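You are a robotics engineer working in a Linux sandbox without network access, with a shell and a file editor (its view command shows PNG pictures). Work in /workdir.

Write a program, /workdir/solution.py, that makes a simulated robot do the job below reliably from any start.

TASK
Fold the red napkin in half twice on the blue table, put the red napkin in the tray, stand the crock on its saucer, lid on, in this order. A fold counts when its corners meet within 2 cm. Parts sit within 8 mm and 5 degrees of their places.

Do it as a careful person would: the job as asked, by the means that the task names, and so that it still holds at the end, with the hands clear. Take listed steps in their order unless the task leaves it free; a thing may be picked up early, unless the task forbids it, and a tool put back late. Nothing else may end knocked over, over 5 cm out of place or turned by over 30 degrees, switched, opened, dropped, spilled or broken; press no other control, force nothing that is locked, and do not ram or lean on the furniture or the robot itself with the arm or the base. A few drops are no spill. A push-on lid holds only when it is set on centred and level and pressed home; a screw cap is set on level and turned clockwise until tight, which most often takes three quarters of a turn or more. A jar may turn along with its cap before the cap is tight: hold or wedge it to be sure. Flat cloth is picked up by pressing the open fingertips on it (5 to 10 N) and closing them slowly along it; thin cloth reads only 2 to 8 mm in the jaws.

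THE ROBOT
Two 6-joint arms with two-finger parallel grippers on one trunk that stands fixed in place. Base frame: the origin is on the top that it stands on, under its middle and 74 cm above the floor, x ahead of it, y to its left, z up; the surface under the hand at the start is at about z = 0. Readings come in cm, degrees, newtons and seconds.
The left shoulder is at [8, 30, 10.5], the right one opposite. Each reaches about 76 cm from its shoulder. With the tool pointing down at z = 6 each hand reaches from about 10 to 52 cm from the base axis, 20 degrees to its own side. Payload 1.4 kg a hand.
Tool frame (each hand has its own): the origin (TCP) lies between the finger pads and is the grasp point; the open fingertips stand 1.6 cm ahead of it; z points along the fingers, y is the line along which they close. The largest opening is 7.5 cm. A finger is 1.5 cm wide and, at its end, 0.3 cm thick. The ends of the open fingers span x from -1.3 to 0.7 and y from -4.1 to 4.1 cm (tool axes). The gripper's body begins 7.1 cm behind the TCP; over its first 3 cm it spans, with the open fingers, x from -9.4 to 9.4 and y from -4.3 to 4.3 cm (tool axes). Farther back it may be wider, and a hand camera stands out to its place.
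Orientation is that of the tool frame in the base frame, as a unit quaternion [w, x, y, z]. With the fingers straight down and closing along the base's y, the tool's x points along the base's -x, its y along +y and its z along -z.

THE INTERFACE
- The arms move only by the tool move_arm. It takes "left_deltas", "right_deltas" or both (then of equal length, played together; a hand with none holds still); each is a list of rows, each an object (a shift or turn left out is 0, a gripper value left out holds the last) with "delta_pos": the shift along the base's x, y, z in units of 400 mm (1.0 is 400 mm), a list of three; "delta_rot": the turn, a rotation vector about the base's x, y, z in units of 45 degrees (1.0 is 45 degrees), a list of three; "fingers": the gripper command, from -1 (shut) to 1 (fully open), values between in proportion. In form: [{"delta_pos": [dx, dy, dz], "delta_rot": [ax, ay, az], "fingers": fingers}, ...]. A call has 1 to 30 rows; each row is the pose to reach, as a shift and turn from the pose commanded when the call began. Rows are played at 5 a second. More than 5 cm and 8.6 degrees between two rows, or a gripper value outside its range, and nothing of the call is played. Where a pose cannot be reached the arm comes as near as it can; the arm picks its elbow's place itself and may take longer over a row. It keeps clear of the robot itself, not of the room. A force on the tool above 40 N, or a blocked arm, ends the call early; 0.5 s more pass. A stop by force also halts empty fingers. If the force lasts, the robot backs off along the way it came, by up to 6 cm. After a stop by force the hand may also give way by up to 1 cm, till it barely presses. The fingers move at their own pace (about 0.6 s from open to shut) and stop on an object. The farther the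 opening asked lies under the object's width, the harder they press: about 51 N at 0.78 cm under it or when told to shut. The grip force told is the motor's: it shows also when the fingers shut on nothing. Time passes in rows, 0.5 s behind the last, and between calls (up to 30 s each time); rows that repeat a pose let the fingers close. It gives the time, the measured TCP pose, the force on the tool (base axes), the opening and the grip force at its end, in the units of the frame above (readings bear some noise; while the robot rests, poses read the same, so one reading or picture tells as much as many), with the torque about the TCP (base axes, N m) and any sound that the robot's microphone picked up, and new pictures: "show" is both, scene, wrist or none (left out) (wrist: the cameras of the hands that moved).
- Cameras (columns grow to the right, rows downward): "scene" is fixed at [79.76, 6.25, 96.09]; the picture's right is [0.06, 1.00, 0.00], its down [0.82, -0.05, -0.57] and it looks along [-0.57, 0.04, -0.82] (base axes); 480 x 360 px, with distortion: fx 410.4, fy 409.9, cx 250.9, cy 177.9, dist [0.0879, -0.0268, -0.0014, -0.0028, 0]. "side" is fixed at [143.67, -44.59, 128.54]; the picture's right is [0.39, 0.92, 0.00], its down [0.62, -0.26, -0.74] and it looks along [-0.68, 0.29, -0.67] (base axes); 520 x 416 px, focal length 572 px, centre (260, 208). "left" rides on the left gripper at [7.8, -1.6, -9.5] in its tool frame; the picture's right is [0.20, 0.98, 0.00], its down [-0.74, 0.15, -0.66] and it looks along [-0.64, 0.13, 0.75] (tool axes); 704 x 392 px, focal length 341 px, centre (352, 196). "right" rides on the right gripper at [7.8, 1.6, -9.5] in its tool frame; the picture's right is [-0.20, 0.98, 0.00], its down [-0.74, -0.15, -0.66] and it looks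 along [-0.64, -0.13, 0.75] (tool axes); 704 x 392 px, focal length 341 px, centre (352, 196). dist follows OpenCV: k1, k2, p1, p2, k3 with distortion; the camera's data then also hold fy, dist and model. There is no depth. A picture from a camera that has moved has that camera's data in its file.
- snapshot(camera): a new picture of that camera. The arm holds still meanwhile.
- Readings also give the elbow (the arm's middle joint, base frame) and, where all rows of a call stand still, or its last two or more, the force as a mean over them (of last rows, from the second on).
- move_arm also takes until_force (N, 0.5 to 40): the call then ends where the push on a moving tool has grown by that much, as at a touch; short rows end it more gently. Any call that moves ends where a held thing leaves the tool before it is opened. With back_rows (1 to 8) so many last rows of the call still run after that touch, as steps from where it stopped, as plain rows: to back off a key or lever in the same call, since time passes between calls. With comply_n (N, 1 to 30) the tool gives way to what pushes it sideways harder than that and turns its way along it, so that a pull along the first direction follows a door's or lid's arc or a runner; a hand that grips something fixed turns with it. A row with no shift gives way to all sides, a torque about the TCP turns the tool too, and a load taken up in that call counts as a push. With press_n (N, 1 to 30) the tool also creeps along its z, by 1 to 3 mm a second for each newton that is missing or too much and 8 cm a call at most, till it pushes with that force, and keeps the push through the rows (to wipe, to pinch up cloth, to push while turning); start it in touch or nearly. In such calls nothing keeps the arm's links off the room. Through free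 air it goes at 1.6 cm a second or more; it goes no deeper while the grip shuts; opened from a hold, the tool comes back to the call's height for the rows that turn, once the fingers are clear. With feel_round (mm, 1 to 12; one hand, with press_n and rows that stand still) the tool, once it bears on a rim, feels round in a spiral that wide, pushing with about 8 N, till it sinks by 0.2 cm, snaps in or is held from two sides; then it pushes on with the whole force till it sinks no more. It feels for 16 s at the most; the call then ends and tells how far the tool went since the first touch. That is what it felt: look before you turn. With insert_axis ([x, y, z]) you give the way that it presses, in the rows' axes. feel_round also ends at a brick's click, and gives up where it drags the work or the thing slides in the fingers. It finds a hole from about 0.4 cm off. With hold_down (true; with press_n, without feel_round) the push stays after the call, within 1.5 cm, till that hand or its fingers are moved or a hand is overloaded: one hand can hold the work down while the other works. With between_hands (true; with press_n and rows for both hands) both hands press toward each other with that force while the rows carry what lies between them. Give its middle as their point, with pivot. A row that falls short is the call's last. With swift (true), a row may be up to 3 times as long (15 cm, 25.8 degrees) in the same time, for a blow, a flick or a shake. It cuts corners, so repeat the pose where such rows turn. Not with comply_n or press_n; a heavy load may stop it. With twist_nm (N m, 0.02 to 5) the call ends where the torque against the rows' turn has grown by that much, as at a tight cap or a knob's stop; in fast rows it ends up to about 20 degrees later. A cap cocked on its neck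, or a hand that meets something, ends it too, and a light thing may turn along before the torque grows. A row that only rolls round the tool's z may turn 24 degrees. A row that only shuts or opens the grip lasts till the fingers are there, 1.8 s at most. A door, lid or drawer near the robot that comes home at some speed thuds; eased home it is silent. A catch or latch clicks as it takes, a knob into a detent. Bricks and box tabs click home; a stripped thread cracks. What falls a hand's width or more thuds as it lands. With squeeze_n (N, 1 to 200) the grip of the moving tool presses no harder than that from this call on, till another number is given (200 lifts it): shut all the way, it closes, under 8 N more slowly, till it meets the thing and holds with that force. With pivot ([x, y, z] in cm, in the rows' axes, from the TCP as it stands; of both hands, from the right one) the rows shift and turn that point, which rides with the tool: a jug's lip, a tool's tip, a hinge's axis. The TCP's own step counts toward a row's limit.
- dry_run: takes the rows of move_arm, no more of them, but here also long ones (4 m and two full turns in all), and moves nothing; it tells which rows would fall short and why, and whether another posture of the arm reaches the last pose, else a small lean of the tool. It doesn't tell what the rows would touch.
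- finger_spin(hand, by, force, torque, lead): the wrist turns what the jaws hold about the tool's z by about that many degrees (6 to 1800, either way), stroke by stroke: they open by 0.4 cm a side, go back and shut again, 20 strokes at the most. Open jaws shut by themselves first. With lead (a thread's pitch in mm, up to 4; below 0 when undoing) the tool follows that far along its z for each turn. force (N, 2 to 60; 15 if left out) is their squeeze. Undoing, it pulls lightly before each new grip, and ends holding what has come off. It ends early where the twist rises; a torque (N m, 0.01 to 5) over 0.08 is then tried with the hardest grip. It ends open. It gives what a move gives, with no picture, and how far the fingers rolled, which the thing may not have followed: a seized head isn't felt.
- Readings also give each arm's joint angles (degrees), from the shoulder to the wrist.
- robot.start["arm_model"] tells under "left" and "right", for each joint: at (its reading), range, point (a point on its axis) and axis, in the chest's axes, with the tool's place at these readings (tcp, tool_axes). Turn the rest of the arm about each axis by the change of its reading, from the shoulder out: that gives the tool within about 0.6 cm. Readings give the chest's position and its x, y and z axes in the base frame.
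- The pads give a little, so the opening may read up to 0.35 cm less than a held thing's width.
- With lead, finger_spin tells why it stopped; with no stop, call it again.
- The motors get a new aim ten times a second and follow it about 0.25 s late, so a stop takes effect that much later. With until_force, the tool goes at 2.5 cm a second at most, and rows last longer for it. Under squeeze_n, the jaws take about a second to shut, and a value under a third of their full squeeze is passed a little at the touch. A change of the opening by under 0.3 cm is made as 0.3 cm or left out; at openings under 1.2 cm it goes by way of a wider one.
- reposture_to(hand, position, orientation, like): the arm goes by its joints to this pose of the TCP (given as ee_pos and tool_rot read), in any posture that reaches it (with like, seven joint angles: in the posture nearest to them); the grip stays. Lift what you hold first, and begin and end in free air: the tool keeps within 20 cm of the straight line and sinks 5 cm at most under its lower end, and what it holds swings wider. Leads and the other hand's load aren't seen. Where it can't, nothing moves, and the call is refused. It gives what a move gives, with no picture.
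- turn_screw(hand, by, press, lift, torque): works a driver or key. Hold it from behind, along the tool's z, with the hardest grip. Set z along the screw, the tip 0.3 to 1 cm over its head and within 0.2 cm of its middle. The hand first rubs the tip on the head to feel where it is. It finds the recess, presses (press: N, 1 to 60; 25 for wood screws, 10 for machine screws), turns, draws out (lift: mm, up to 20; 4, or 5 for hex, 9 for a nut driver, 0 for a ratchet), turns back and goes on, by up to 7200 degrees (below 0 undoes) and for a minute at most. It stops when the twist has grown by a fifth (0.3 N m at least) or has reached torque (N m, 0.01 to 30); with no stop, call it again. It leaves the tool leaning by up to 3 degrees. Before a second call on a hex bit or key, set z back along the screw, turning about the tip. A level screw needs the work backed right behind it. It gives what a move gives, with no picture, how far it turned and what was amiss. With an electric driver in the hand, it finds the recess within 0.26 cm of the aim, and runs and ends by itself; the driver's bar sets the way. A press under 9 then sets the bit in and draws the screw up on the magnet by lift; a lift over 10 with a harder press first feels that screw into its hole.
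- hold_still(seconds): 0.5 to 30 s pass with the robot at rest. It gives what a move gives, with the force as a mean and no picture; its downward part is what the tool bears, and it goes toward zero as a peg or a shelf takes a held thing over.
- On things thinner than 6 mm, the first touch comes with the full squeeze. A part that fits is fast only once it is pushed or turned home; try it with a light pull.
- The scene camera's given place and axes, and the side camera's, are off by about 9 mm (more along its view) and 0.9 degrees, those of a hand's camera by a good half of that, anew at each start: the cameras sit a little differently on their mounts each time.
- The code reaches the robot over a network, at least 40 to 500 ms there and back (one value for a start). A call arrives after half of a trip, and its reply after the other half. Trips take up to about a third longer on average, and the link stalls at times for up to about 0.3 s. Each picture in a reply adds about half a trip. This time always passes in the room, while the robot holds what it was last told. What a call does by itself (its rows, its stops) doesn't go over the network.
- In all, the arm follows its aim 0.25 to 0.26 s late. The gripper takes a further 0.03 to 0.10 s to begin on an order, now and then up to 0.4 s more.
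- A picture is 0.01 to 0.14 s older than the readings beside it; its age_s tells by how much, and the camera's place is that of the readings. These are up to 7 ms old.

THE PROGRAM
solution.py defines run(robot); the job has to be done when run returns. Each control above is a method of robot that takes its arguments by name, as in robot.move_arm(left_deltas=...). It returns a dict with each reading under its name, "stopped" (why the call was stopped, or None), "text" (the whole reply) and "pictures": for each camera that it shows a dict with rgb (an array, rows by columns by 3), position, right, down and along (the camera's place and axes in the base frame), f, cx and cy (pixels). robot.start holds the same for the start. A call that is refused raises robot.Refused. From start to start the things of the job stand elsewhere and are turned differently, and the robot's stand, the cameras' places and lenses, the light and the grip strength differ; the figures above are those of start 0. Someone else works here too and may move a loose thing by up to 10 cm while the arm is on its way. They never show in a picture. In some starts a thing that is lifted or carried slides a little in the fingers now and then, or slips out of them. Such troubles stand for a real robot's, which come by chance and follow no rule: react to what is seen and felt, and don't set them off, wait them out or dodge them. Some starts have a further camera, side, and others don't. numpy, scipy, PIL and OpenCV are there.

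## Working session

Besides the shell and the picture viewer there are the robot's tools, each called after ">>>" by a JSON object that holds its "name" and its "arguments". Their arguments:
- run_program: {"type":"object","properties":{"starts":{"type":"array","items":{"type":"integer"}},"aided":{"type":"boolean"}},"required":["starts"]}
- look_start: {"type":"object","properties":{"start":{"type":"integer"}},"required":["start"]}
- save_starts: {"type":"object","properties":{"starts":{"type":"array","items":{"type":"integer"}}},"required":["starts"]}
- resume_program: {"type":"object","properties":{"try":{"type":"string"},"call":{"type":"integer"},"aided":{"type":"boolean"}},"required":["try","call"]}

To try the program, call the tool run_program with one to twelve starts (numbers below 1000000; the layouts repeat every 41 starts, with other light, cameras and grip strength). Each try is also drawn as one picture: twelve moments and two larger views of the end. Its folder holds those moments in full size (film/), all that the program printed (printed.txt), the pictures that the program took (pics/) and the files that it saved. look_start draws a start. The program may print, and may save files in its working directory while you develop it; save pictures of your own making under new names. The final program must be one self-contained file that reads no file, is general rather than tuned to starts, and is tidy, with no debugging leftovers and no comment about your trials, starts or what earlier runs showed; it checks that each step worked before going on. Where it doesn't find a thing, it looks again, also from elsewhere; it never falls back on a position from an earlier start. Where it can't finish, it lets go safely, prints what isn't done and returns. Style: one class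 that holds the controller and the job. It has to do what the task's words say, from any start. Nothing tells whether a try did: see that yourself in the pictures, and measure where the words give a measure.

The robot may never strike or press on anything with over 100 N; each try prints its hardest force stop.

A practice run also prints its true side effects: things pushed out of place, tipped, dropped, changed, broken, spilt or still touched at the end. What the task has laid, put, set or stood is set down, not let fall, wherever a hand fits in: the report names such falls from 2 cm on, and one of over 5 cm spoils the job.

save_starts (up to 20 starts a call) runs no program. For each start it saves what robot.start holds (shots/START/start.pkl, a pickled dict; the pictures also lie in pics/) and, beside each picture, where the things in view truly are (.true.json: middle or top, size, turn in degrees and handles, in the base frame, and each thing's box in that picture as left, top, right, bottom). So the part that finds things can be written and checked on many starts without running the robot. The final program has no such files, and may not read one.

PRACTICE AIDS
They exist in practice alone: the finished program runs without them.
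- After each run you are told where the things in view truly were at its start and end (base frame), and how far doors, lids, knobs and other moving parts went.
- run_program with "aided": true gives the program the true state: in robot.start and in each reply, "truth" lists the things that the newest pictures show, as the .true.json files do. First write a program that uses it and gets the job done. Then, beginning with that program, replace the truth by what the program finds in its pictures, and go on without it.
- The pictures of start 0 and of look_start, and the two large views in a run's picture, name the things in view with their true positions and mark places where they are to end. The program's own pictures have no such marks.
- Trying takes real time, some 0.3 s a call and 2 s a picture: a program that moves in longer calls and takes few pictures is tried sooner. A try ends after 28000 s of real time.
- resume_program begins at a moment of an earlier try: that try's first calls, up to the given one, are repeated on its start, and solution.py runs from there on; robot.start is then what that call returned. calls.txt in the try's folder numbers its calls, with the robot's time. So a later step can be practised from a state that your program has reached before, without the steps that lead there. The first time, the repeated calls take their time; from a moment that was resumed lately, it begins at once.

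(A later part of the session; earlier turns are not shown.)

View /workdir/tmp/ov0.png

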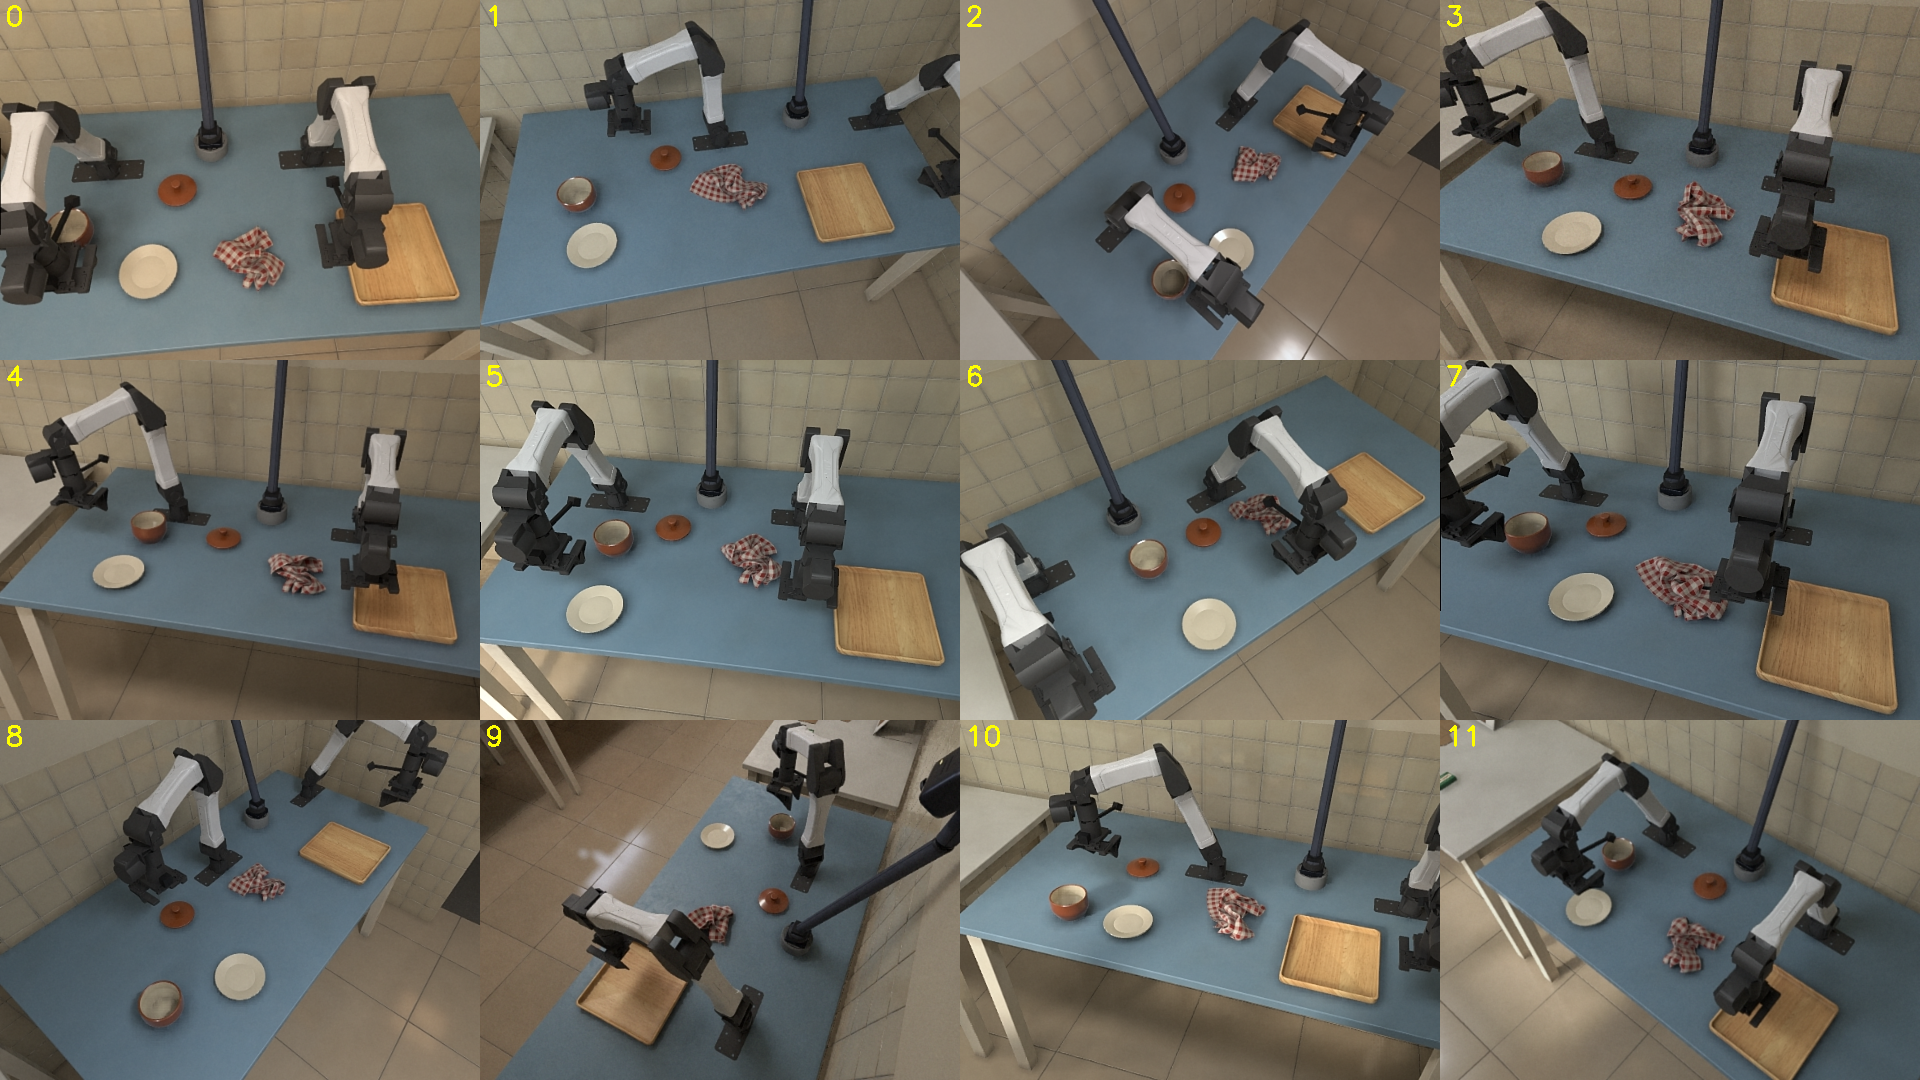

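View /workdir/tmp/ov1.png

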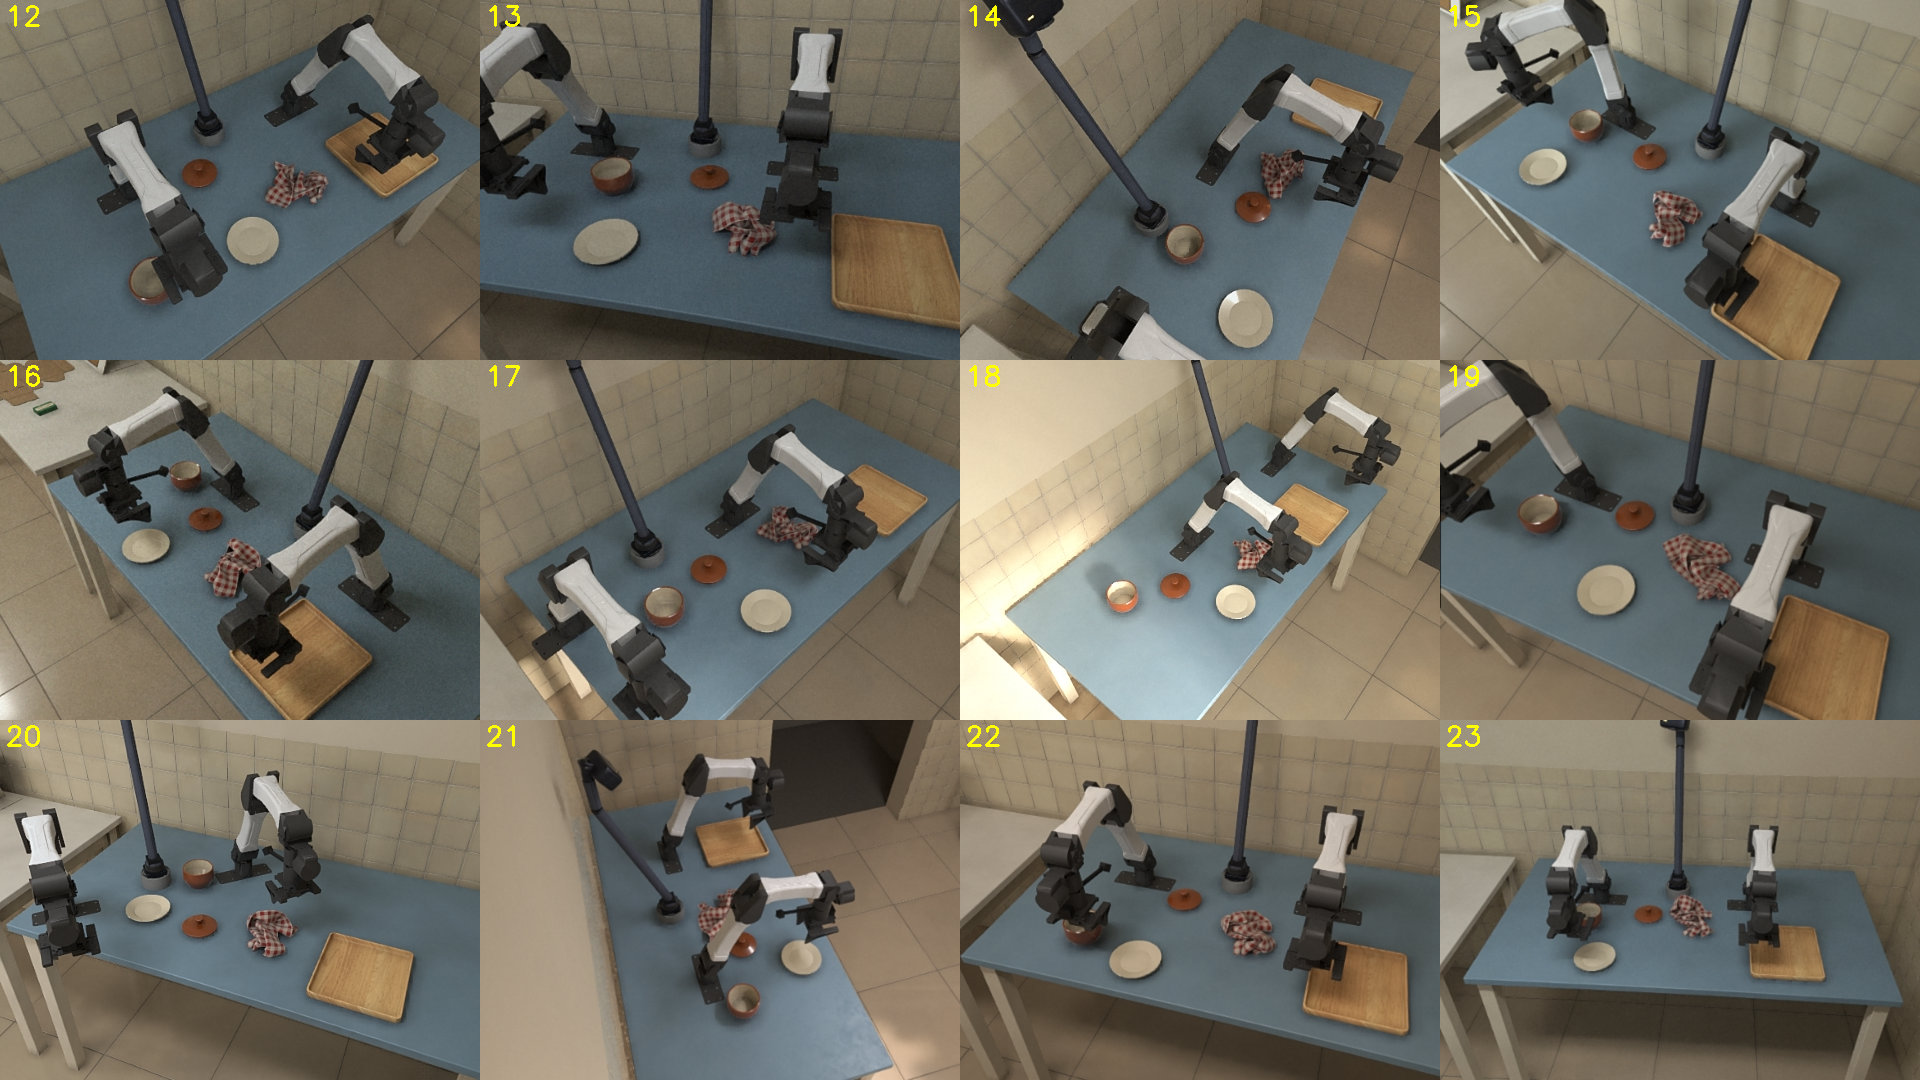

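View /workdir/tmp/ov2.png

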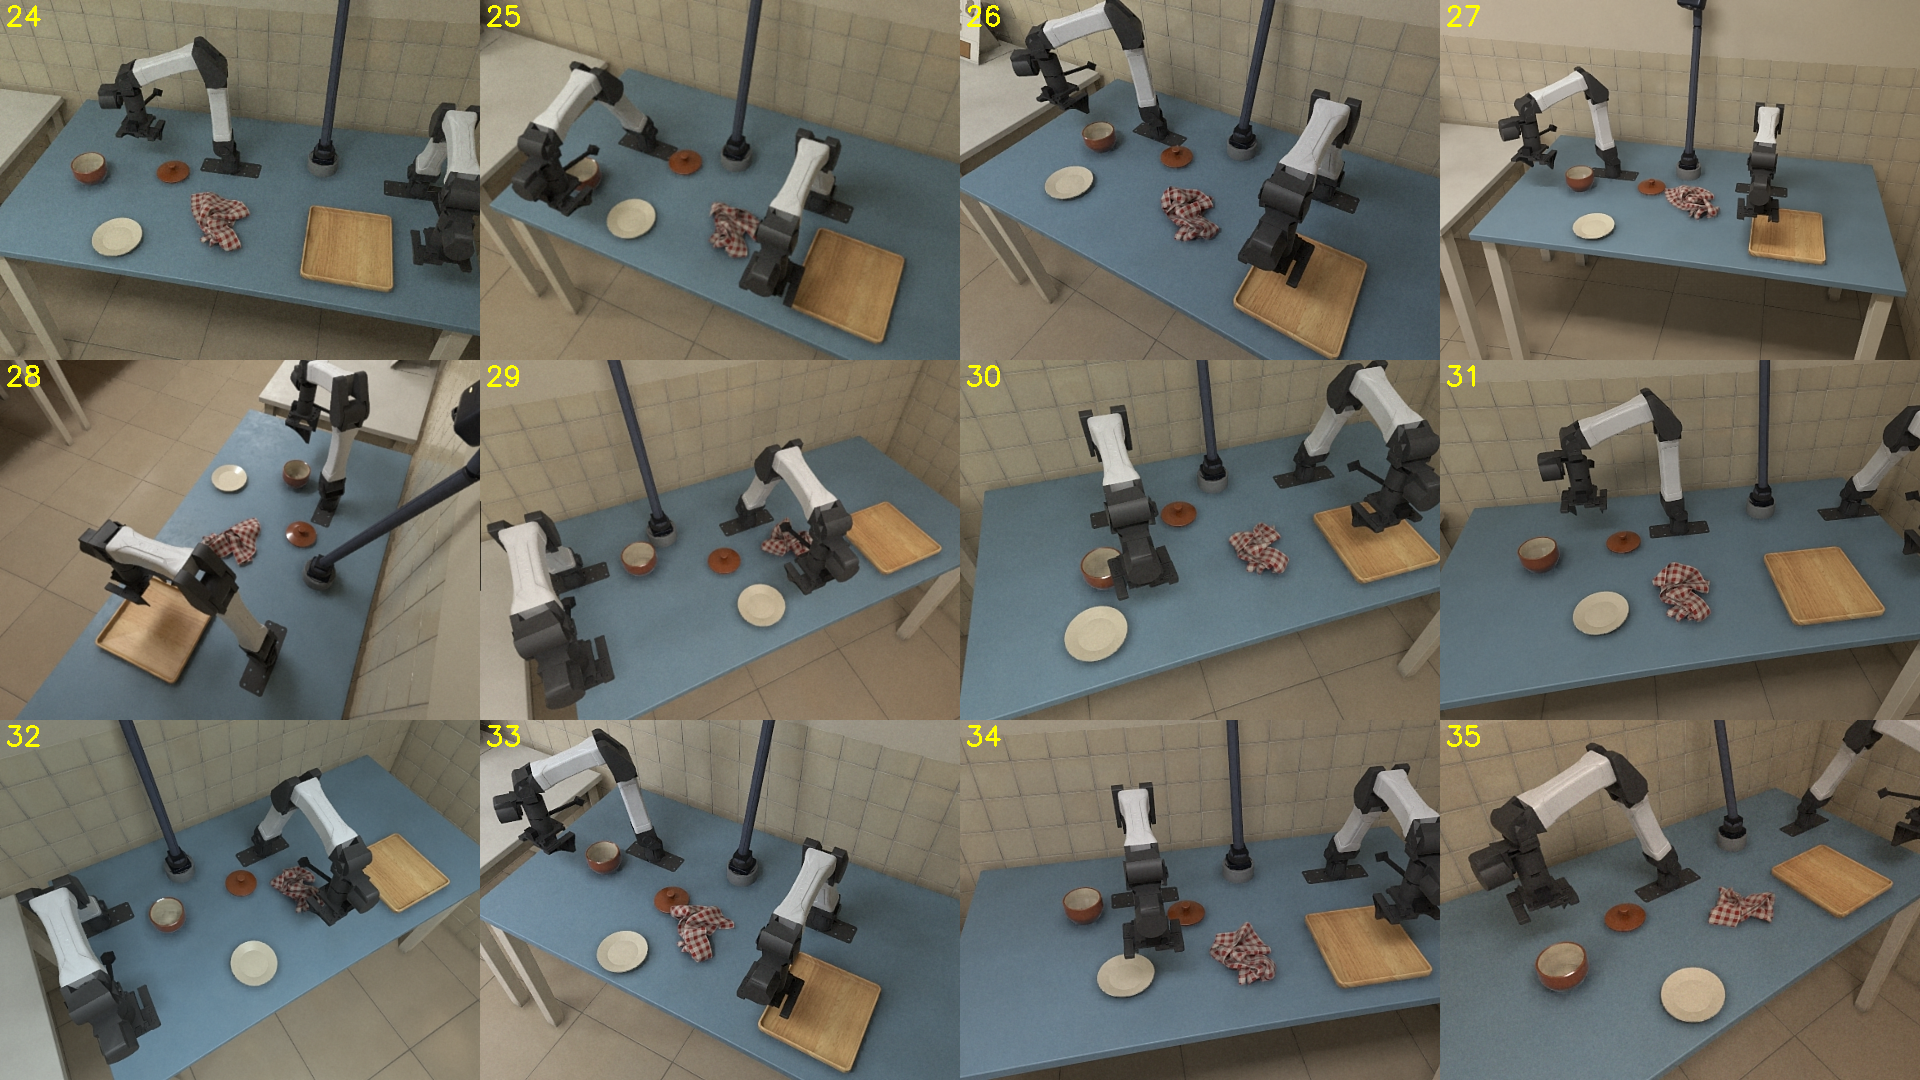

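```bash
cd /workdir; cat > tmp/ov2.py <<'E'
import json,pickle,numpy as np,cv2
np.set_printoptions(precision=1,suppress=True,linewidth=200)
for s in range(40):
    t=json.load(open(f'shots/{s}/pics/000_scene.true.json'))['things']
    d=pickle.load(open(f'shots/{s}/start.pkl','rb'))
    p=d['pictures']
    print(s,'scene',p['scene']['position'],p['scene']['f'],p['scene']['rgb'].shape[:2],'side',p['side']['position'],p['side']['f'],'L',np.array(d['left_ee_pos']),'R',np.array(d['right_ee_pos']), p['left']['f'],'dist' in p['left'])
E
python3 tmp/ov2.py
```

```text
0 scene [79.8  6.2 96.1] 410.4 (360, 480) side [143.7 -44.6 128.5] 571.5 L [39.1 29.4 11.8] R [ 39.8 -29.4  12.1] 340.7 False
1 scene [ 88.3 -41.2 100.4] 356.3 (360, 480) side [ 98.   17.6 128.3] 555.0 L [40.  29.5 11.6] R [  6.8 -57.1  12.6] 340.7 False
2 scene [ 50.5 -38.6  97.6] 311.8 (360, 480) side [89.9 23.1 82.6] 475.7 L [39.6 29.4 11.5] R [ 39.9 -29.5  12.1] 340.7 False
3 scene [96.8 26.2 71.8] 394.7 (360, 480) side [ 66.  -53.   84.8] 444.2 L [39.8 29.5 11.5] R [ 23.2 -50.1  11.9] 340.7 False
4 scene [133.   21.6  90. ] 483.7 (360, 480) side [ 90.2 -48.2  71.4] 432.7 L [39.7 29.5 11. ] R [ 20.5 -51.7  11.9] 340.7 False
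5 scene [98.  19.6 88.9] 404.3 (360, 480) side [215.5  27.4 140.7] 571.5 L [39.8 29.5 11.9] R [ 39.5 -29.4  12.4] 340.7 False
6 scene [ 76.2 -17.7  94.6] 384.1 (360, 480) side [117.9 -52.9 146.3] 571.5 L [40.1 29.5 11.4] R [ 39.9 -29.5  12.1] 340.7 False
7 scene [96.2 34.8 70.8] 415.3 (360, 480) side [118.   42.  153.3] 571.5 L [39.8 29.5 11.6] R [ 39.9 -29.4  12.1] 340.7 False
8 scene [ 71.2 -92.1  85.3] 336.8 (360, 480) side [103.8 -11.9  85.3] 386.5 L [39.8 29.5 11.7] R [  6.8 -57.   11.5] 340.7 False
9 scene [-0.  48.5 94.8] 306.7 (360, 480) side [117.2  44.1 153.7] 571.5 L [39.7 29.5 11.1] R [ 20.2 -51.9  12.5] 340.7 False
10 scene [130.3   5.7  94.7] 483.7 (360, 480) side [  43.8 -103.9   69. ] 409.3 L [39.9 29.5 11.5] R [ 19.  -62.8  11.7] 340.7 False
11 scene [ 89.8  53.1 120.9] 483.7 (360, 480) side [ 92.4 -36.   75.9] 440.9 L [39.8 29.5 11.6] R [ 39.8 -29.5  12.1] 340.7 False
12 scene [ 75.4 -35.4  90. ] 360.6 (360, 480) side [78.9 37.2 90. ] 510.1 L [40.  29.5 10.5] R [ 39.9 -29.5  12.1] 340.7 False
13 scene [102.2  29.6  68.8] 400.3 (360, 480) side [163.  -14.8 109.4] 571.5 L [39.2 29.5 11.9] R [ 40.  -29.5  12.1] 340.7 False
14 scene [ 40.3 -32.7 100.3] 357.5 (360, 480) side [ -6.7 104.3 128.3] 460.9 L [39.6 29.4 11.6] R [ 40.  -29.6  12.2] 340.7 False
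15 scene [71.8 38.7 96.1] 376.7 (360, 480) side [ 57.7 -52.9  96.1] 364.3 L [39.5 29.6 11.6] R [ 19.9 -52.2  11.9] 340.7 False
16 scene [ 80.4  71.4 103.3] 483.7 (360, 480) side [14.9 49.2 93.8] 351.9 L [39.7 29.5 11.6] R [ 39.8 -29.4  12.1] 340.7 False
17 scene [ 87.2 -48.3 113.6] 483.7 (360, 480) side [122.5  59.5 105.9] 571.5 L [39.8 29.5 11.6] R [ 39.8 -29.5  12.1] 340.7 False
18 scene [  87.4 -118.3  146.3] 483.7 (360, 480) side [ 54.3 -72.5  96.1] 457.6 L [39.8 29.4 11.6] R [ 39.8 -29.5  12.1] 340.7 False
19 scene [70.6 33.3 91.6] 414.6 (360, 480) side [ 60.4 -37.   91.6] 488.5 L [39.9 29.4 10.8] R [ 27.6 -45.7  12.2] 340.7 False
20 scene [140.5 -24.2  95.2] 483.7 (360, 480) side [ 10.7 -59.5  82.4] 474.5 L [39.8 29.5 12.8] R [ 39.9 -29.4  12.3] 340.7 False
21 scene [ -11.8 -111.7  143.5] 483.7 (360, 480) side [13.1 57.  87.4] 358.3 L [39.8 29.5 11.5] R [ 39.8 -29.5  12.1] 340.7 False
22 scene [124.   30.9  94.7] 483.7 (360, 480) side [   2.  -119.   135.7] 571.5 L [39.7 29.5 11.5] R [ 39.9 -29.5  12.1] 340.7 False
23 scene [160.6  16.1 116.2] 483.7 (360, 480) side [88.  40.2 78. ] 449.1 L [39.4 29.6 11. ] R [ 40.  -29.5  12. ] 340.7 False
24 scene [122.5  -0.  108.5] 483.7 (360, 480) side [112.9 -76.5 106.4] 571.5 L [39.7 29.5 11.6] R [  6.8 -57.   11.2] 340.7 False
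25 scene [ 98.2  46.7 116.1] 483.7 (360, 480) side [-16.6  67.5  90.8] 408.3 L [39.7 29.4 11.5] R [ 39.8 -29.5  12.1] 340.7 False
26 scene [87.3 40.  80.6] 368.8 (360, 480) side [120.8  62.5 146.8] 571.5 L [39.8 29.5 11.7] R [ 18.4 -53.   12. ] 340.7 False
27 scene [167.9  30.5 104.3] 483.7 (360, 480) side [105.5  17.7  64.6] 431.9 L [39.8 29.4 11.6] R [ 22.7 -50.6  12. ] 340.7 False
28 scene [ 2.1 50.1 94.6] 312.5 (360, 480) side [ 53.3  70.6 122.6] 528.1 L [39.8 29.5 11.7] R [ 21.6 -51.3  12. ] 340.7 False
29 scene [ 83.7 -13.6  90.5] 341.8 (360, 480) side [ 97.5  44.7 132.3] 538.4 L [39.8 29.5 11.6] R [ 39.9 -29.4  12.1] 340.7 False
30 scene [ 98.5 -31.8  83. ] 393.4 (360, 480) side [  26.2 -108.3  105.2] 571.5 L [39.4 29.4 11.6] R [ 39.8 -29.5  12.1] 340.7 False
31 scene [106.6 -40.9  76.1] 374.8 (360, 480) side [ 71.8 -93.1  76.1] 449.8 L [39.8 29.5 11.7] R [  6.8 -57.   11.4] 340.7 False
32 scene [ 73.1 -15.9  96.8] 335.6 (360, 480) side [109.6 -45.1 155.4] 571.5 L [39.4 29.5 11.7] R [ 39.9 -29.5  12.1] 340.7 False
33 scene [ 98.5  49.3 113.7] 483.7 (360, 480) side [  40.3 -114.7  143.7] 571.5 L [39.5 29.4 11.6] R [ 24.2 -49.2  11.9] 340.7 False
34 scene [122.2 -30.3  91.5] 483.7 (360, 480) side [132.7 -86.3 114.5] 571.5 L [39.8 29.5 12.6] R [ 39.7 -29.5  12.7] 340.7 False
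35 scene [ 84.  -78.8  71.3] 389.2 (360, 480) side [88.1  5.4 87.4] 505.4 L [39.8 29.5 11.6] R [  7.1 -66.2  11.2] 340.7 False
36 scene [72.3 31.  95.6] 386.1 (360, 480) side [ 68.1 -37.6  95.6] 432.6 L [39.9 29.5 11.6] R [ 23.3 -50.   12. ] 340.7 False
37 scene [154.3 -58.6 110.5] 483.7 (360, 480) side [137.2  -0.7  89.1] 562.9 L [39.7 29.5 11.6] R [ 39.8 -29.4  12.1] 340.7 False
38 scene [104.7  56.9  69.7] 382.0 (360, 480) side [165.3  79.5 107.6] 571.5 L [39.7 29.4 11.5] R [ 40.  -29.5  12.1] 340.7 False
39 scene [55.8 45.3 95.3] 363.4 (360, 480) side [ 70.  -65.7 123.6] 571.5 L [39.9 29.5 11.7] R [ 21.9 -51.1  12.1] 340.7 False
```

```bash
cd /workdir; cat > solution.py <<'E'
import numpy as np, time, os, json
def run(robot):
    t=time.time()
    print([a for a in dir(robot) if not a.startswith('_')])
    print(robot.start.get('truth'))
    rows=[{"delta_pos":[0,0,0.0125*i]} for i in range(1,9)]
    r=robot.move_arm(left_deltas=rows,right_deltas=rows)
    print(r['text']); print({k:v for k,v in r.items() if k not in('text','pictures')}); print(time.time()-t)
    r=robot.dry_run(left_deltas=[{"delta_pos":[0,0,0.2]},{"delta_pos":[0,0,0.4]},{"delta_pos":[0,-1.0,0.0]}])
    print(r)
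    rows=[{"delta_pos":[0,0,0.0]} for i in range(1,3)]
    r=robot.move_arm(left_deltas=rows,right_deltas=rows,show='both')
    print(r['text']); print(list(r['pictures'])); print(time.time()-t)
    r=robot.snapshot(camera='left'); print(r['text'], list(r)); print(time.time()-t)
    r=robot.snapshot(camera='side'); print(r['text'], list(r)); print(time.time()-t)
    r=robot.hold_still(seconds=1); print(r['text']); print(time.time()-t)
    r=robot.reposture_to(hand='left',position=[35,25,30],orientation=[0.38,0,0.924,0]); print(r['text']); print(time.time()-t)
    rows=[{"delta_pos":[0,0,-0.05*i]} for i in range(1,10)]
    r=robot.move_arm(right_deltas=rows,until_force=6)
    print(r['text'],r['stopped']); print(time.time()-t)
    r=robot.move_arm(right_deltas=[{}])
    print(r['text'],r['stopped']); print(time.time()-t)
    r=robot.move_arm(right_deltas=[{"delta_pos":[0,0,0.1]}]*2)
    print(r['text'],r['stopped']); print(time.time()-t)
    open('hello.txt','w').write('x')
E
```

```text
(no output)
```

>>> {"name": "run_program", "arguments": {"starts": [0], "aided": true}}

```text
start 0: the program ran to its end; ended at 12 s after 10 calls; force stops 0; side effects: none; picture: runs/003_start0/film.png
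truly, at the start (base frame, cm): red napkin middle [37.9, 9.1, 2.0], its own corners [[44.2, 6.7, 0.1], [40.2, 15.4, 0.1], [29.0, 13.9, 0.2], [40.5, 4.3, 2.8]], 18% lying open; blue table top [19.5, 10.0, 0.0], turned 90.0 degrees; tray tray top [38.0, 45.0, 0.6], turned 90.0 degrees; saucer middle [38.6, -16.1, 0.8], turned 8.0 degrees; soup crock middle [27.6, -35.5, 3.3], turned 54.0 degrees; crock lid middle [14.9, -9.9, 2.0], turned -35.0 degrees; tray middle [38.0, 45.0, 1.1], turned 90.0 degrees
truly, at the end (base frame, cm): red napkin middle [37.9, 9.1, 2.0], its own corners [[44.2, 6.7, 0.1], [40.2, 15.4, 0.1], [29.0, 13.9, 0.2], [40.5, 4.3, 2.8]], 18% lying open; blue table top [19.5, 10.0, 0.0], turned 90.0 degrees; tray tray top [38.0, 45.0, 0.6], turned 90.0 degrees; saucer middle [38.6, -16.1, 0.8], turned 8.0 degrees; soup crock middle [27.6, -35.5, 3.3], turned 54.0 degrees; crock lid middle [14.9, -9.9, 2.0], turned -35.0 degrees; tray middle [38.0, 45.0, 1.1], turned 90.0 degrees
, -0.001, 1.0, 0.006]
right_force: [-4.8, 0.9, -3.3]
right_wrist_torque: [0.01, -0.05, 0.0]
right_width: 7.5
right_gripper_force: 0.1
right_joint angles: [0.7, 25.9, 0.0, 67.7, 87.2, 89.3, 0.6]
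right_elbow: [19.51, -29.81, 34.19]
right joints allow a turn about the tool's z of: [120.0, -120.0]
chest position: [-0.01, 0.0, 10.5]
chest axes: [[1.0, 0.0, 0.0], [0.0, 1.0, 0.0], [0.0, 0.0, 1.0]]
stopped in row 1 (right hand): the force on the tool changed by as much as was asked; the commanded pose now lies on the row's line, as far along as the tool got stopped in row 1 (right hand): the force on the tool changed by as much as was asked; the commanded pose now lies on the row's line, as far along as the tool got
22.917875289916992
time: 10.4
left_ee_pos: [35.08, 25.03, 30.19]
left_tool_rot: [0.384, 0.002, 0.924, -0.004]
left_force: [-0.2, 0.5, 0.5]
left_mean force: [-0.25, 0.2, 0.13]
left_wrist_torque: [0.03, 0.03, -0.02]
left_width: 7.5
left_gripper_force: 0.1
left_joint angles: [13.3, -15.2, 0.0, 84.3, 66.6, 99.0, 9.4]
left_elbow: [1.19, 31.08, 36.0]
right_ee_pos: [39.62, -29.39, 14.73]
right_tool_rot: [-0.007, 0.0, 1.0, 0.006]
right_force: [-4.7, -0.5, -4.2]
right_mean force: [-2.99, -0.06, -2.68]
right_wrist_torque: [0.03, -0.12, 0.08]
right_width: 7.5
right_gripper_force: 0.1
right_joint angles: [0.6, 25.9, 0.0, 67.7, 87.2, 89.3, 0.6]
right_elbow: [19.51, -29.81, 34.19]
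right joints allow a turn about the tool's z of: [120.0, -120.0]
chest position: [-0.01, 0.0, 10.5]
chest axes: [[1.0, 0.0, 0.0], [0.0, 1.0, 0.0], [0.0, 0.0, 1.0]] None
25.526087760925293
time: 11.3
left_ee_pos: [35.08, 25.03, 30.19]
left_tool_rot: [0.384, 0.002, 0.924, -0.004]
left_force: [-0.9, 0.2, -0.5]
left_wrist_torque: [-0.03, -0.01, -0.02]
left_width: 7.5
left_gripper_force: 0.2
left_joint angles: [13.3, -15.2, 0.0, 84.3, 66.6, 99.0, 9.4]
left_elbow: [1.19, 31.08, 36.0]
right_ee_pos: [39.68, -29.37, 14.9]
right_tool_rot: [-0.005, 0.0, 1.0, 0.006]
right_force: [-3.9, 0.2, -2.4]
right_wrist_torque: [0.0, -0.08, 0.02]
right_width: 7.5
right_gripper_force: 0.2
right_joint angles: [0.6, 25.9, 0.0, 67.3, 87.3, 89.3, 0.6]
right_elbow: [19.52, -29.81, 34.29]
right hand out of reach, approached as far as the arm can: row 1 (row 1: joint 4 at its end (1 is at the shoulder); short by 3.8 cm and 0.0 degrees)
right joints allow a turn about the tool's z of: [120.0, -120.0]
chest position: [-0.01, 0.0, 10.5]
chest axes: [[1.0, 0.0, 0.0], [0.0, 1.0, 0.0], [0.0, 0.0, 1.0]] None
27.342140674591064
```

```bash
cd /workdir; ls -R runs | head -50; cat runs/003_start0/calls.txt; grep -v -E "chest|elbow|gripper_force|width|torque" runs/003_start0/printed.txt | cut -c1-900 | head -90
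```

```text
runs:
003_start0

runs/003_start0:
calls.txt
film
film.png
hello.txt
pics
printed.txt
solution.py

runs/003_start0/film:
00_0s.png
01_0s.png
02_4s.png
03_4s.png
04_4s.png
05_4s.png
06_9s.png
07_9s.png
08_9s.png
09_9s.png
10_12s.png
11_12s.png

runs/003_start0/pics:
000_left.json
000_left.png
000_right.json
000_right.png
000_scene.json
000_scene.png
000_side.json
000_side.png
003_left.json
003_left.png
003_right.json
003_right.png
003_scene.json
003_scene.png
004_left.json
004_left.png
005_side.json
005_side.png
1 2.3 s move_arm
2 2.6 s dry_run
3 3.8 s move_arm
4 4.4 s snapshot
5 4.8 s snapshot
6 6.7 s hold_still
7 8.2 s reposture_to
8 9.4 s move_arm
9 10.4 s move_arm
10 11.3 s move_arm
['Refused', 'start']
[{'name': 'red napkin', 'centre': [37.9, 9.1, 2.0], 'corners': [[29.0, 13.9, 0.2], [35.4, -0.5, 0.1], [44.2, 6.7, 0.1], [41.3, 16.8, 2.1]], 'top_z': 6.9, 'own_corners': [[44.2, 6.7, 0.1], [40.2, 15.4, 0.1], [29.0, 13.9, 0.2], [40.5, 4.3, 2.8]], 'lies_open': 0.18}, {'name': 'blue table', 'top': [19.5, 10.0, 0.0], 'size': [138.0, 73.0], 'yaw': 90.0}, {'name': 'tray tray', 'top': [38.0, 45.0, 0.6], 'size': [22.8, 24.8], 'yaw': 90.0}, {'name': 'saucer', 'centre': [38.6, -16.1, 0.8], 'size': [14.0, 14.0, 1.6], 'yaw': 8.0, 'tilt': 0, 'foot_top_z': [0.0, 1.6]}, {'name': 'soup crock', 'centre': [27.6, -35.5, 3.3], 'size': [10.6, 10.6, 6.5], 'yaw': 54.0, 'tilt': 0, 'foot_top_z': [0.0, 6.5]}, {'name': 'crock lid', 'centre': [14.9, -9.9, 2.0], 'size': [10.8, 10.8, 4.0], 'yaw': -35.0, 'tilt': 0, 'foot_top_z': [0.0, 4.0]}, {'name': 'tray', 'centre': [38.0, 45.0, 1.1], 'size': [24.0, 26.0, 2.2], 'yaw'
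time: 2.3
left_ee_pos: [39.0, 29.42, 14.62]
left_tool_rot: [-0.015, -0.001, 1.0, -0.006]
left_force: [-1.2, 0.8, -0.8]
left_joint angles: [0.6, 25.2, 0.0, 69.2, 87.3, 89.3, 0.7]
left hand out of reach, approached as far as the arm can: row 7 (row 7: joint 4 at its end (1 is at the shoulder); short by 0.6 cm and 0.0 degrees)
right_ee_pos: [39.81, -29.45, 14.99]
right_tool_rot: [-0.002, 0.0, 1.0, 0.006]
right_force: [1.0, 0.3, -0.4]
right_joint angles: [0.5, 25.9, 0.0, 67.0, 87.3, 89.3, 0.6]
right hand out of reach, approached as far as the arm can: row 7 (row 7: joint 4 at its end (1 is at the shoulder); short by 0.7 cm and 0.0 degrees)
left joints allow a turn about the tool's z of: [120.0, -120.0]
right joints allow a turn about the tool's z of: [120.0, -120.0]
3.7245047092437744
{'stopped': None, 'text': 'left hand would fall short: row 1, 2, 3 (row 1: joint 4 at its end (1 is at the shoulder); short by 7.9 cm and 0.0 degrees; no clear posture reaches the last pose from here; it does with the tool turned by [-21.0, -21.0, 1.0] degrees about the base axes)', 'left hand would fall short': 'row 1, 2, 3 (row 1: joint 4 at its end (1 is at the shoulder); short by 7.9 cm and 0.0 degrees; no clear posture reaches the last pose from here; it does with the tool turned by [-21.0, -21.0, 1.0] degrees about the base axes)', 'truth': [{'name': 'red napkin', 'centre': [37.9, 9.1, 2.0], 'corners': [[29.0, 13.9, 0.2], [35.4, -0.5, 0.1], [44.2, 6.7, 0.1], [41.3, 16.8, 2.1]], 'top_z': 6.9, 'own_corners': [[44.2, 6.7, 0.1], [40.2, 15.4, 0.1], [29.0, 13.9, 0.2], [40.5, 4.3, 2.8]], 'lies_open': 0.18}, {'name': 'blue table', 'top': [19.5, 10.0, 0.0], 'size': [138.0, 73.0], 'yaw': 90.
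time: 3.8
left_ee_pos: [39.0, 29.42, 14.62]
left_tool_rot: [-0.015, -0.001, 1.0, -0.006]
left_force: [-2.0, -0.4, -0.9]
left_mean force: [-2.12, -0.19, -1.05]
left_joint angles: [0.6, 25.2, 0.0, 69.2, 87.3, 89.3, 0.7]
right_ee_pos: [39.8, -29.4, 14.98]
right_tool_rot: [-0.002, 0.0, 1.0, 0.006]
right_force: [-3.0, 0.4, -1.4]
right_mean force: [-2.96, 0.1, -1.18]
right_joint angles: [0.6, 25.9, 0.0, 67.0, 87.3, 89.3, 0.6]
left joints allow a turn about the tool's z of: [120.0, -120.0]
right joints allow a turn about the tool's z of: [120.0, -120.0]
['scene', 'right', 'left']
10.01094126701355
taken ['stopped', 'text', 'taken', 'truth', 'pictures']
12.298598051071167
taken ['stopped', 'text', 'taken', 'truth', 'pictures']
14.361146450042725
time: 6.7
left_ee_pos: [39.01, 29.42, 14.63]
left_tool_rot: [-0.015, -0.001, 1.0, -0.006]
left_force: [-1.8, 0.0, -2.0]
left_mean force: [-1.76, -0.08, -1.02]
left_joint angles: [0.6, 25.2, 0.0, 69.2, 87.3, 89.3, 0.7]
right_ee_pos: [39.8, -29.4, 14.98]
right_tool_rot: [-0.002, 0.0, 1.0, 0.006]
right_force: [-3.3, -0.3, -1.3]
right_mean force: [-2.93, 0.24, -1.32]
right_joint angles: [0.6, 25.9, 0.0, 67.0, 87.3, 89.3, 0.6]
17.306870222091675
time: 8.2
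left_ee_pos: [35.11, 25.01, 30.28]
left_tool_rot: [0.384, 0.002, 0.923, -0.003]
left_force: [1.3, 1.8, 2.5]
left_joint angles: [13.4, -15.2, 0.0, 84.1, 66.6, 99.0, 9.5]
right_ee_pos: [39.82, -29.4, 14.99]
right_tool_rot: [-0.002, 0.0, 1.0, 0.006]
right_force: [-1.8, -1.4, -0.8]
right_joint angles: [0.6, 25.9, 0.0, 67.0, 87.3, 89.3, 0.6]
20.512112140655518
time: 9.4
left_ee_pos: [35.08, 25.03, 30.19]
left_tool_rot: [0.384, 0.002, 0.924, -0.004]
left_force: [-0.4, -0.1, -0.1]
left_joint angles: [13.3, -15.2, 0.0, 84.3, 66.6, 98.9, 9.4]
right_ee_pos: [39.64, -29.36, 14.72]
right_tool_rot: [-0.007, -0.001, 1.0, 0.006]
right_force: [-4.8, 0.9, -3.3]
right_joint angles: [0.7, 25.9, 0.0, 67.7, 87.2, 89.3, 0.6]
right joints allow a turn about the tool's z of: [120.0, -120.0]
stopped in row 1 (right hand): the force on the tool changed by as much as was asked; the commanded pose now lies on the row's line, as far along as the tool got stopped in row 1 (right hand): the force on the tool changed by as much as was asked; the commanded pose now lies on the row's line, as far along as the tool got
22.917875289916992
time: 10.4
left_ee_pos: [35.08, 25.03, 30.19]
left_tool_rot: [0.384, 0.002, 0.924, -0.004]
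left_force: [-0.2, 0.5, 0.5]
left_mean force: [-0.25, 0.2, 0.13]
left_joint angles: [13.3, -15.2, 0.0, 84.3, 66.6, 99.0, 9.4]
right_ee_pos: [39.62, -29.39, 14.73]
right_tool_rot: [-0.007, 0.0, 1.0, 0.006]
right_force: [-4.7, -0.5, -4.2]
right_mean force: [-2.99, -0.06, -2.68]
right_joint angles: [0.6, 25.9, 0.0, 67.7, 87.2, 89.3, 0.6]
right joints allow a turn about the tool's z of: [120.0, -120.0]
25.526087760925293
time: 11.3
left_ee_pos: [35.08, 25.03, 30.19]
left_tool_rot: [0.384, 0.002, 0.924, -0.004]
left_force: [-0.9, 0.2, -0.5]
left_joint angles: [13.3, -15.2, 0.0, 84.3, 66.6, 99.0, 9.4]
right_ee_pos: [39.68, -29.37, 14.9]
right_tool_rot: [-0.005, 0.0, 1.0, 0.006]
```

```bash
cd /workdir; mkdir -p dev; cat > tmp/geo.py <<'E'
import pickle,numpy as np
np.set_printoptions(precision=3,suppress=True)
for s in (0,1,20):
  d=pickle.load(open(f'shots/{s}/start.pkl','rb'))
  for h in ('left','right'):
    m=d['arm_model'][h]
    P=np.array(m['point']);A=np.array(m['axis']);q=np.array(m['at']);T=np.array(m['tool_axes']);tcp=np.array(m['tcp'])
    # wrist centre
    M=np.c_[A[5],-A[6]]; t=np.linalg.lstsq(M,P[6]-P[5],rcond=None)[0]; W=P[5]+t[0]*A[5]
    u=P[3]-P[1]; f=P[4]-P[3]; w=W-P[4]
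    rad=np.cross(A[1],[0,0,1])
    ang=lambda v: np.degrees(np.arctan2(v@rad,v[2]))
    print(s,h,q,np.linalg.norm(u),np.linalg.norm(f),np.linalg.norm(w),'ang',ang(u)-q[1],ang(f)-q[1]-q[3],(ang(w)-q[1]-q[3]-q[4])%360,'tcp',T@(tcp-W), 'az',np.degrees(np.arctan2(rad[1],rad[0])), 'tz',T[2]@A[1])
    from scipy.spatial.transform import Rotation as Rot
    qq=d[h+'_tool_rot']; R=Rot.from_quat(qq[1:]+qq[:1]).as_matrix()
    c=d['pictures'][h]
    print('   cam',R.T@(c['position']-np.array(d[h+'_ee_pos'])),R.T@c['right'],R.T@c['down'],R.T@c['along'], np.abs(R.T-T).max())
E
python3 tmp/geo.py
```

```text
0 left [ 0.57 25.02  0.   75.99 81.02 89.31  0.67] 26.40882238949704 25.220283503561177 7.404638311778223 ang 0.004277157093522277 -13.759815411290916 0.01789239380326535 tcp [ 4.398  0.001 16.628] az -0.5672096869233378 tz -0.011951449999999999
   cam [ 7.849 -1.66  -9.449] [ 0.204  0.979 -0.   ] [-0.739  0.153 -0.656] [-0.642  0.134  0.755] 0.0015230764770684663
0 right [ 0.6  25.84  0.   73.85 81.29 89.34  0.6 ] 26.401365494989083 25.215776807387865 7.403414880519018 ang 0.007041872249981651 -13.78365978159924 359.94334931897185 tcp [ 4.406 -0.008 16.627] az 0.6016437372926898 tz 0.01157946
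   cam [ 7.863  1.575 -9.512] [-0.202  0.979  0.   ] [-0.738 -0.152 -0.658] [-0.644 -0.133  0.753] 0.0007978942463731757
1 left [ 0.43 25.06  0.   75.99 79.   89.3   0.61] 26.403886077621227 25.22879703830526 7.3968514116702755 ang -0.00785840680415717 -13.75347497387186 0.0030045108042031643 tcp [ 4.399 -0.002 16.628] az -0.42398102944275956 tz -0.012206660000000001
   cam [ 7.825 -1.563 -9.466] [ 0.203  0.979 -0.001] [-0.738  0.152 -0.658] [-0.644  0.134  0.753] 0.0011239170194022052
1 right [-78.97   1.38   0.   102.95  76.21  90.3  -78.58] 26.40778862381324 25.21631416365207 7.402797962291981 ang 0.011538481142614021 -13.739206715765022 359.94392332070515 tcp [ 4.401  0.    16.629] az -78.97099303972506 tz -0.00528271
   cam [ 7.798  1.7   -9.57 ] [-0.203  0.979 -0.001] [-0.739 -0.154 -0.656] [-0.642 -0.132  0.755] 0.0010242031770919787
20 left [ 0.44 25.3   0.   72.93 82.27 89.36  0.66] 26.401200730269828 25.22802211827158 7.395875074958638 ang -0.005109719798401358 -13.757220110086323 0.03368155829730313 tcp [ 4.396  0.001 16.635] az -0.4411687834228592 tz -0.01116776
   cam [ 7.882 -1.623 -9.441] [0.204 0.979 0.002] [-0.739  0.155 -0.655] [-0.642  0.132  0.755] 0.001116449259783308
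20 right [ 0.51 25.22  0.   74.13 80.96 89.24  0.56] 26.40652570861983 25.22576064264465 7.399172991195089 ang -0.002116197083857685 -13.760542458746599 0.007408266684535647 tcp [ 4.4    0.001 16.636] az 0.5099189743901534 tz 0.01324806
   cam [ 7.851  1.579 -9.587] [-0.201  0.98   0.002] [-0.74  -0.15  -0.655] [-0.642 -0.133  0.755] 0.0014142152323774523
```

```bash
cd /workdir; cat > dev/a_core.py <<'E'
import math
import cv2
import numpy as np
from scipy import ndimage, optimize
from scipy.spatial.transform import Rotation

HANDS = ("left", "right")
UP = np.array([0.0, 0.0, 1.0])
DOWN = np.diag([-1.0, 1.0, -1.0])
BASE = {"left": np.array([6.0, 30.0]), "right": np.array([6.0, -30.0])}


def vec(*a):
    return np.array(a, float)


def unit(v):
    v = np.asarray(v, float)
    return v / max(np.linalg.norm(v), 1e-9)


def turn(axis, degrees):
    return Rotation.from_rotvec(unit(axis) * math.radians(degrees)).as_matrix()


def rotvec(R):
    return Rotation.from_matrix(R).as_rotvec(degrees=True)


def from_quat(q):
    return Rotation.from_quat([q[1], q[2], q[3], q[0]]).as_matrix()


def to_quat(R):
    q = Rotation.from_matrix(R).as_quat()
    return [float(q[3]), float(q[0]), float(q[1]), float(q[2])]


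def heading(v):
    return math.degrees(math.atan2(v[1], v[0]))


def wrap(a, period=360.0):
    return (a + period / 2) % period - period / 2


def tool(yaw, lean=0.0, toward=None):
    """Tool frame turned by yaw about the vertical, its fingers leaning toward a heading."""
    toward = math.radians(yaw if toward is None else toward)
    return turn([math.sin(toward), -math.cos(toward), 0], lean) @ turn(UP, yaw) @ DOWN


def joints(hand, p, R):
    """Base, shoulder, elbow, wrist pitch, wrist yaw and roll angles of a tool pose, or None."""
    x, z = R[:, 0], R[:, 2]
    w = p - 4.4 * x - 16.63 * z
    az = math.atan2(w[1] - BASE[hand][1], w[0] - BASE[hand][0])
    rad, lat = vec(math.cos(az), math.sin(az), 0), vec(-math.sin(az), math.cos(az), 0)
    pitch = math.atan2(z @ rad, z[2]) % (2 * math.pi)
    r = math.hypot(*(w[:2] - BASE[hand])) - 2.0 - 7.4 * math.sin(pitch)
    h = w[2] - 10.5 - 7.4 * math.cos(pitch)
    c = (r * r + h * h - 26.4 ** 2 - 25.22 ** 2) / (2 * 26.4 * 25.22)
    if abs(c) >= 1:
        return None
    bend = math.acos(c)
    shoulder = math.atan2(r, h) - math.atan2(25.22 * math.sin(bend), 26.4 + 25.22 * math.cos(bend))
    elbow = bend + math.radians(13.76)
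    x0 = math.cos(pitch) * rad - math.sin(pitch) * UP
    roll = math.atan2(x @ np.cross(z, x0), x @ x0)
    return np.degrees([az, shoulder, elbow, pitch - shoulder - elbow, math.asin(np.clip(z @ lat, -1, 1)), roll])


def forward(hand, q):
    """Tool pose at the angles that joints() gives."""
    az, shoulder, elbow, wrist, side, roll = np.radians(q)
    rad, lat = vec(math.cos(az), math.sin(az), 0), vec(-math.sin(az), math.cos(az), 0)
    link = lambda a: math.sin(a) * rad + math.cos(a) * UP
    pitch = shoulder + elbow + wrist
    w = vec(*BASE[hand], 10.5) + 2 * rad + 26.4 * link(shoulder)
    w = w + 25.22 * link(shoulder + elbow - math.radians(13.76)) + 7.4 * link(pitch)
    z = math.cos(side) * link(pitch) + math.sin(side) * lat
    x0 = link(pitch + math.pi / 2)
    x = math.cos(roll) * x0 + math.sin(roll) * np.cross(z, x0)
    return w + 4.4 * x + 16.63 * z, np.column_stack([x, np.cross(z, x), z])


def slack(hand, p, R):
    """Degrees between a pose and the nearest joint limit; negative when out of reach."""
    q = joints(hand, np.asarray(p, float), R)
    if q is None:
        return -99.0
    return min(140 - abs(q[0]), q[1] + 60, 112 - q[1], q[2] - 30, 170 - q[2],
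               87 - abs(q[3]), 85 - abs(q[4]), 116 - abs(q[5]))
E
cat > tmp/reach.py <<'E'
exec(open('dev/a_core.py').read())
print(joints('left',vec(35.08, 25.03, 30.19),from_quat([0.384, 0.002, 0.924, -0.004])))
print(forward('left',joints('left',vec(35.08, 25.03, 30.19),from_quat([0.384, 0.002, 0.924, -0.004]))))
for z in (1.5,6,12,18,25,35,45):
    print('z',z,end=': ')
    for lean in (-15,0,15,30,45,60,90):
        ok=[r for r in range(3,85) if slack('left',vec(6+r,30,z),tool(0,lean))>0]
        print(f'lean{lean}',(ok[0],ok[-1]) if ok else None,end=' ')
    print()
E
python3 tmp/reach.py
```

```text
[-13.30695801 -15.27645554  84.33950166  66.49762011   8.88485166
  -9.42345553]
(array([35.08, 25.03, 30.19]), array([[-7.05448778e-01,  6.75953706e-03,  7.08728672e-01],
       [ 6.23219729e-04,  9.99960050e-01, -8.91683612e-03],
       [-7.08760632e-01, -5.84867746e-03, -7.05424808e-01]]))
z 1.5: lean-15 (3, 38) lean0 (3, 46) lean15 (7, 52) lean30 (13, 59) lean45 (19, 65) lean60 (29, 71) lean90 (52, 76) 
z 6: lean-15 (3, 34) lean0 (3, 44) lean15 (6, 51) lean30 (12, 57) lean45 (19, 64) lean60 (23, 70) lean90 (45, 77) 
z 12: lean-15 (10, 23) lean0 (7, 38) lean15 (5, 48) lean30 (10, 55) lean45 (17, 62) lean60 (23, 68) lean90 (35, 76) 
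z 18: lean-15 None lean0 None lean15 (11, 42) lean30 (7, 51) lean45 (14, 58) lean60 (21, 66) lean90 (29, 75) 
z 25: lean-15 None lean0 None lean15 None lean30 (14, 44) lean45 (9, 53) lean60 (17, 61) lean90 (28, 73) 
z 35: lean-15 None lean0 None lean15 None lean30 None lean45 (19, 40) lean60 (13, 52) lean90 (23, 68) 
z 45: lean-15 None lean0 None lean15 None lean30 None lean45 None lean60 None lean90 (17, 59) 
```

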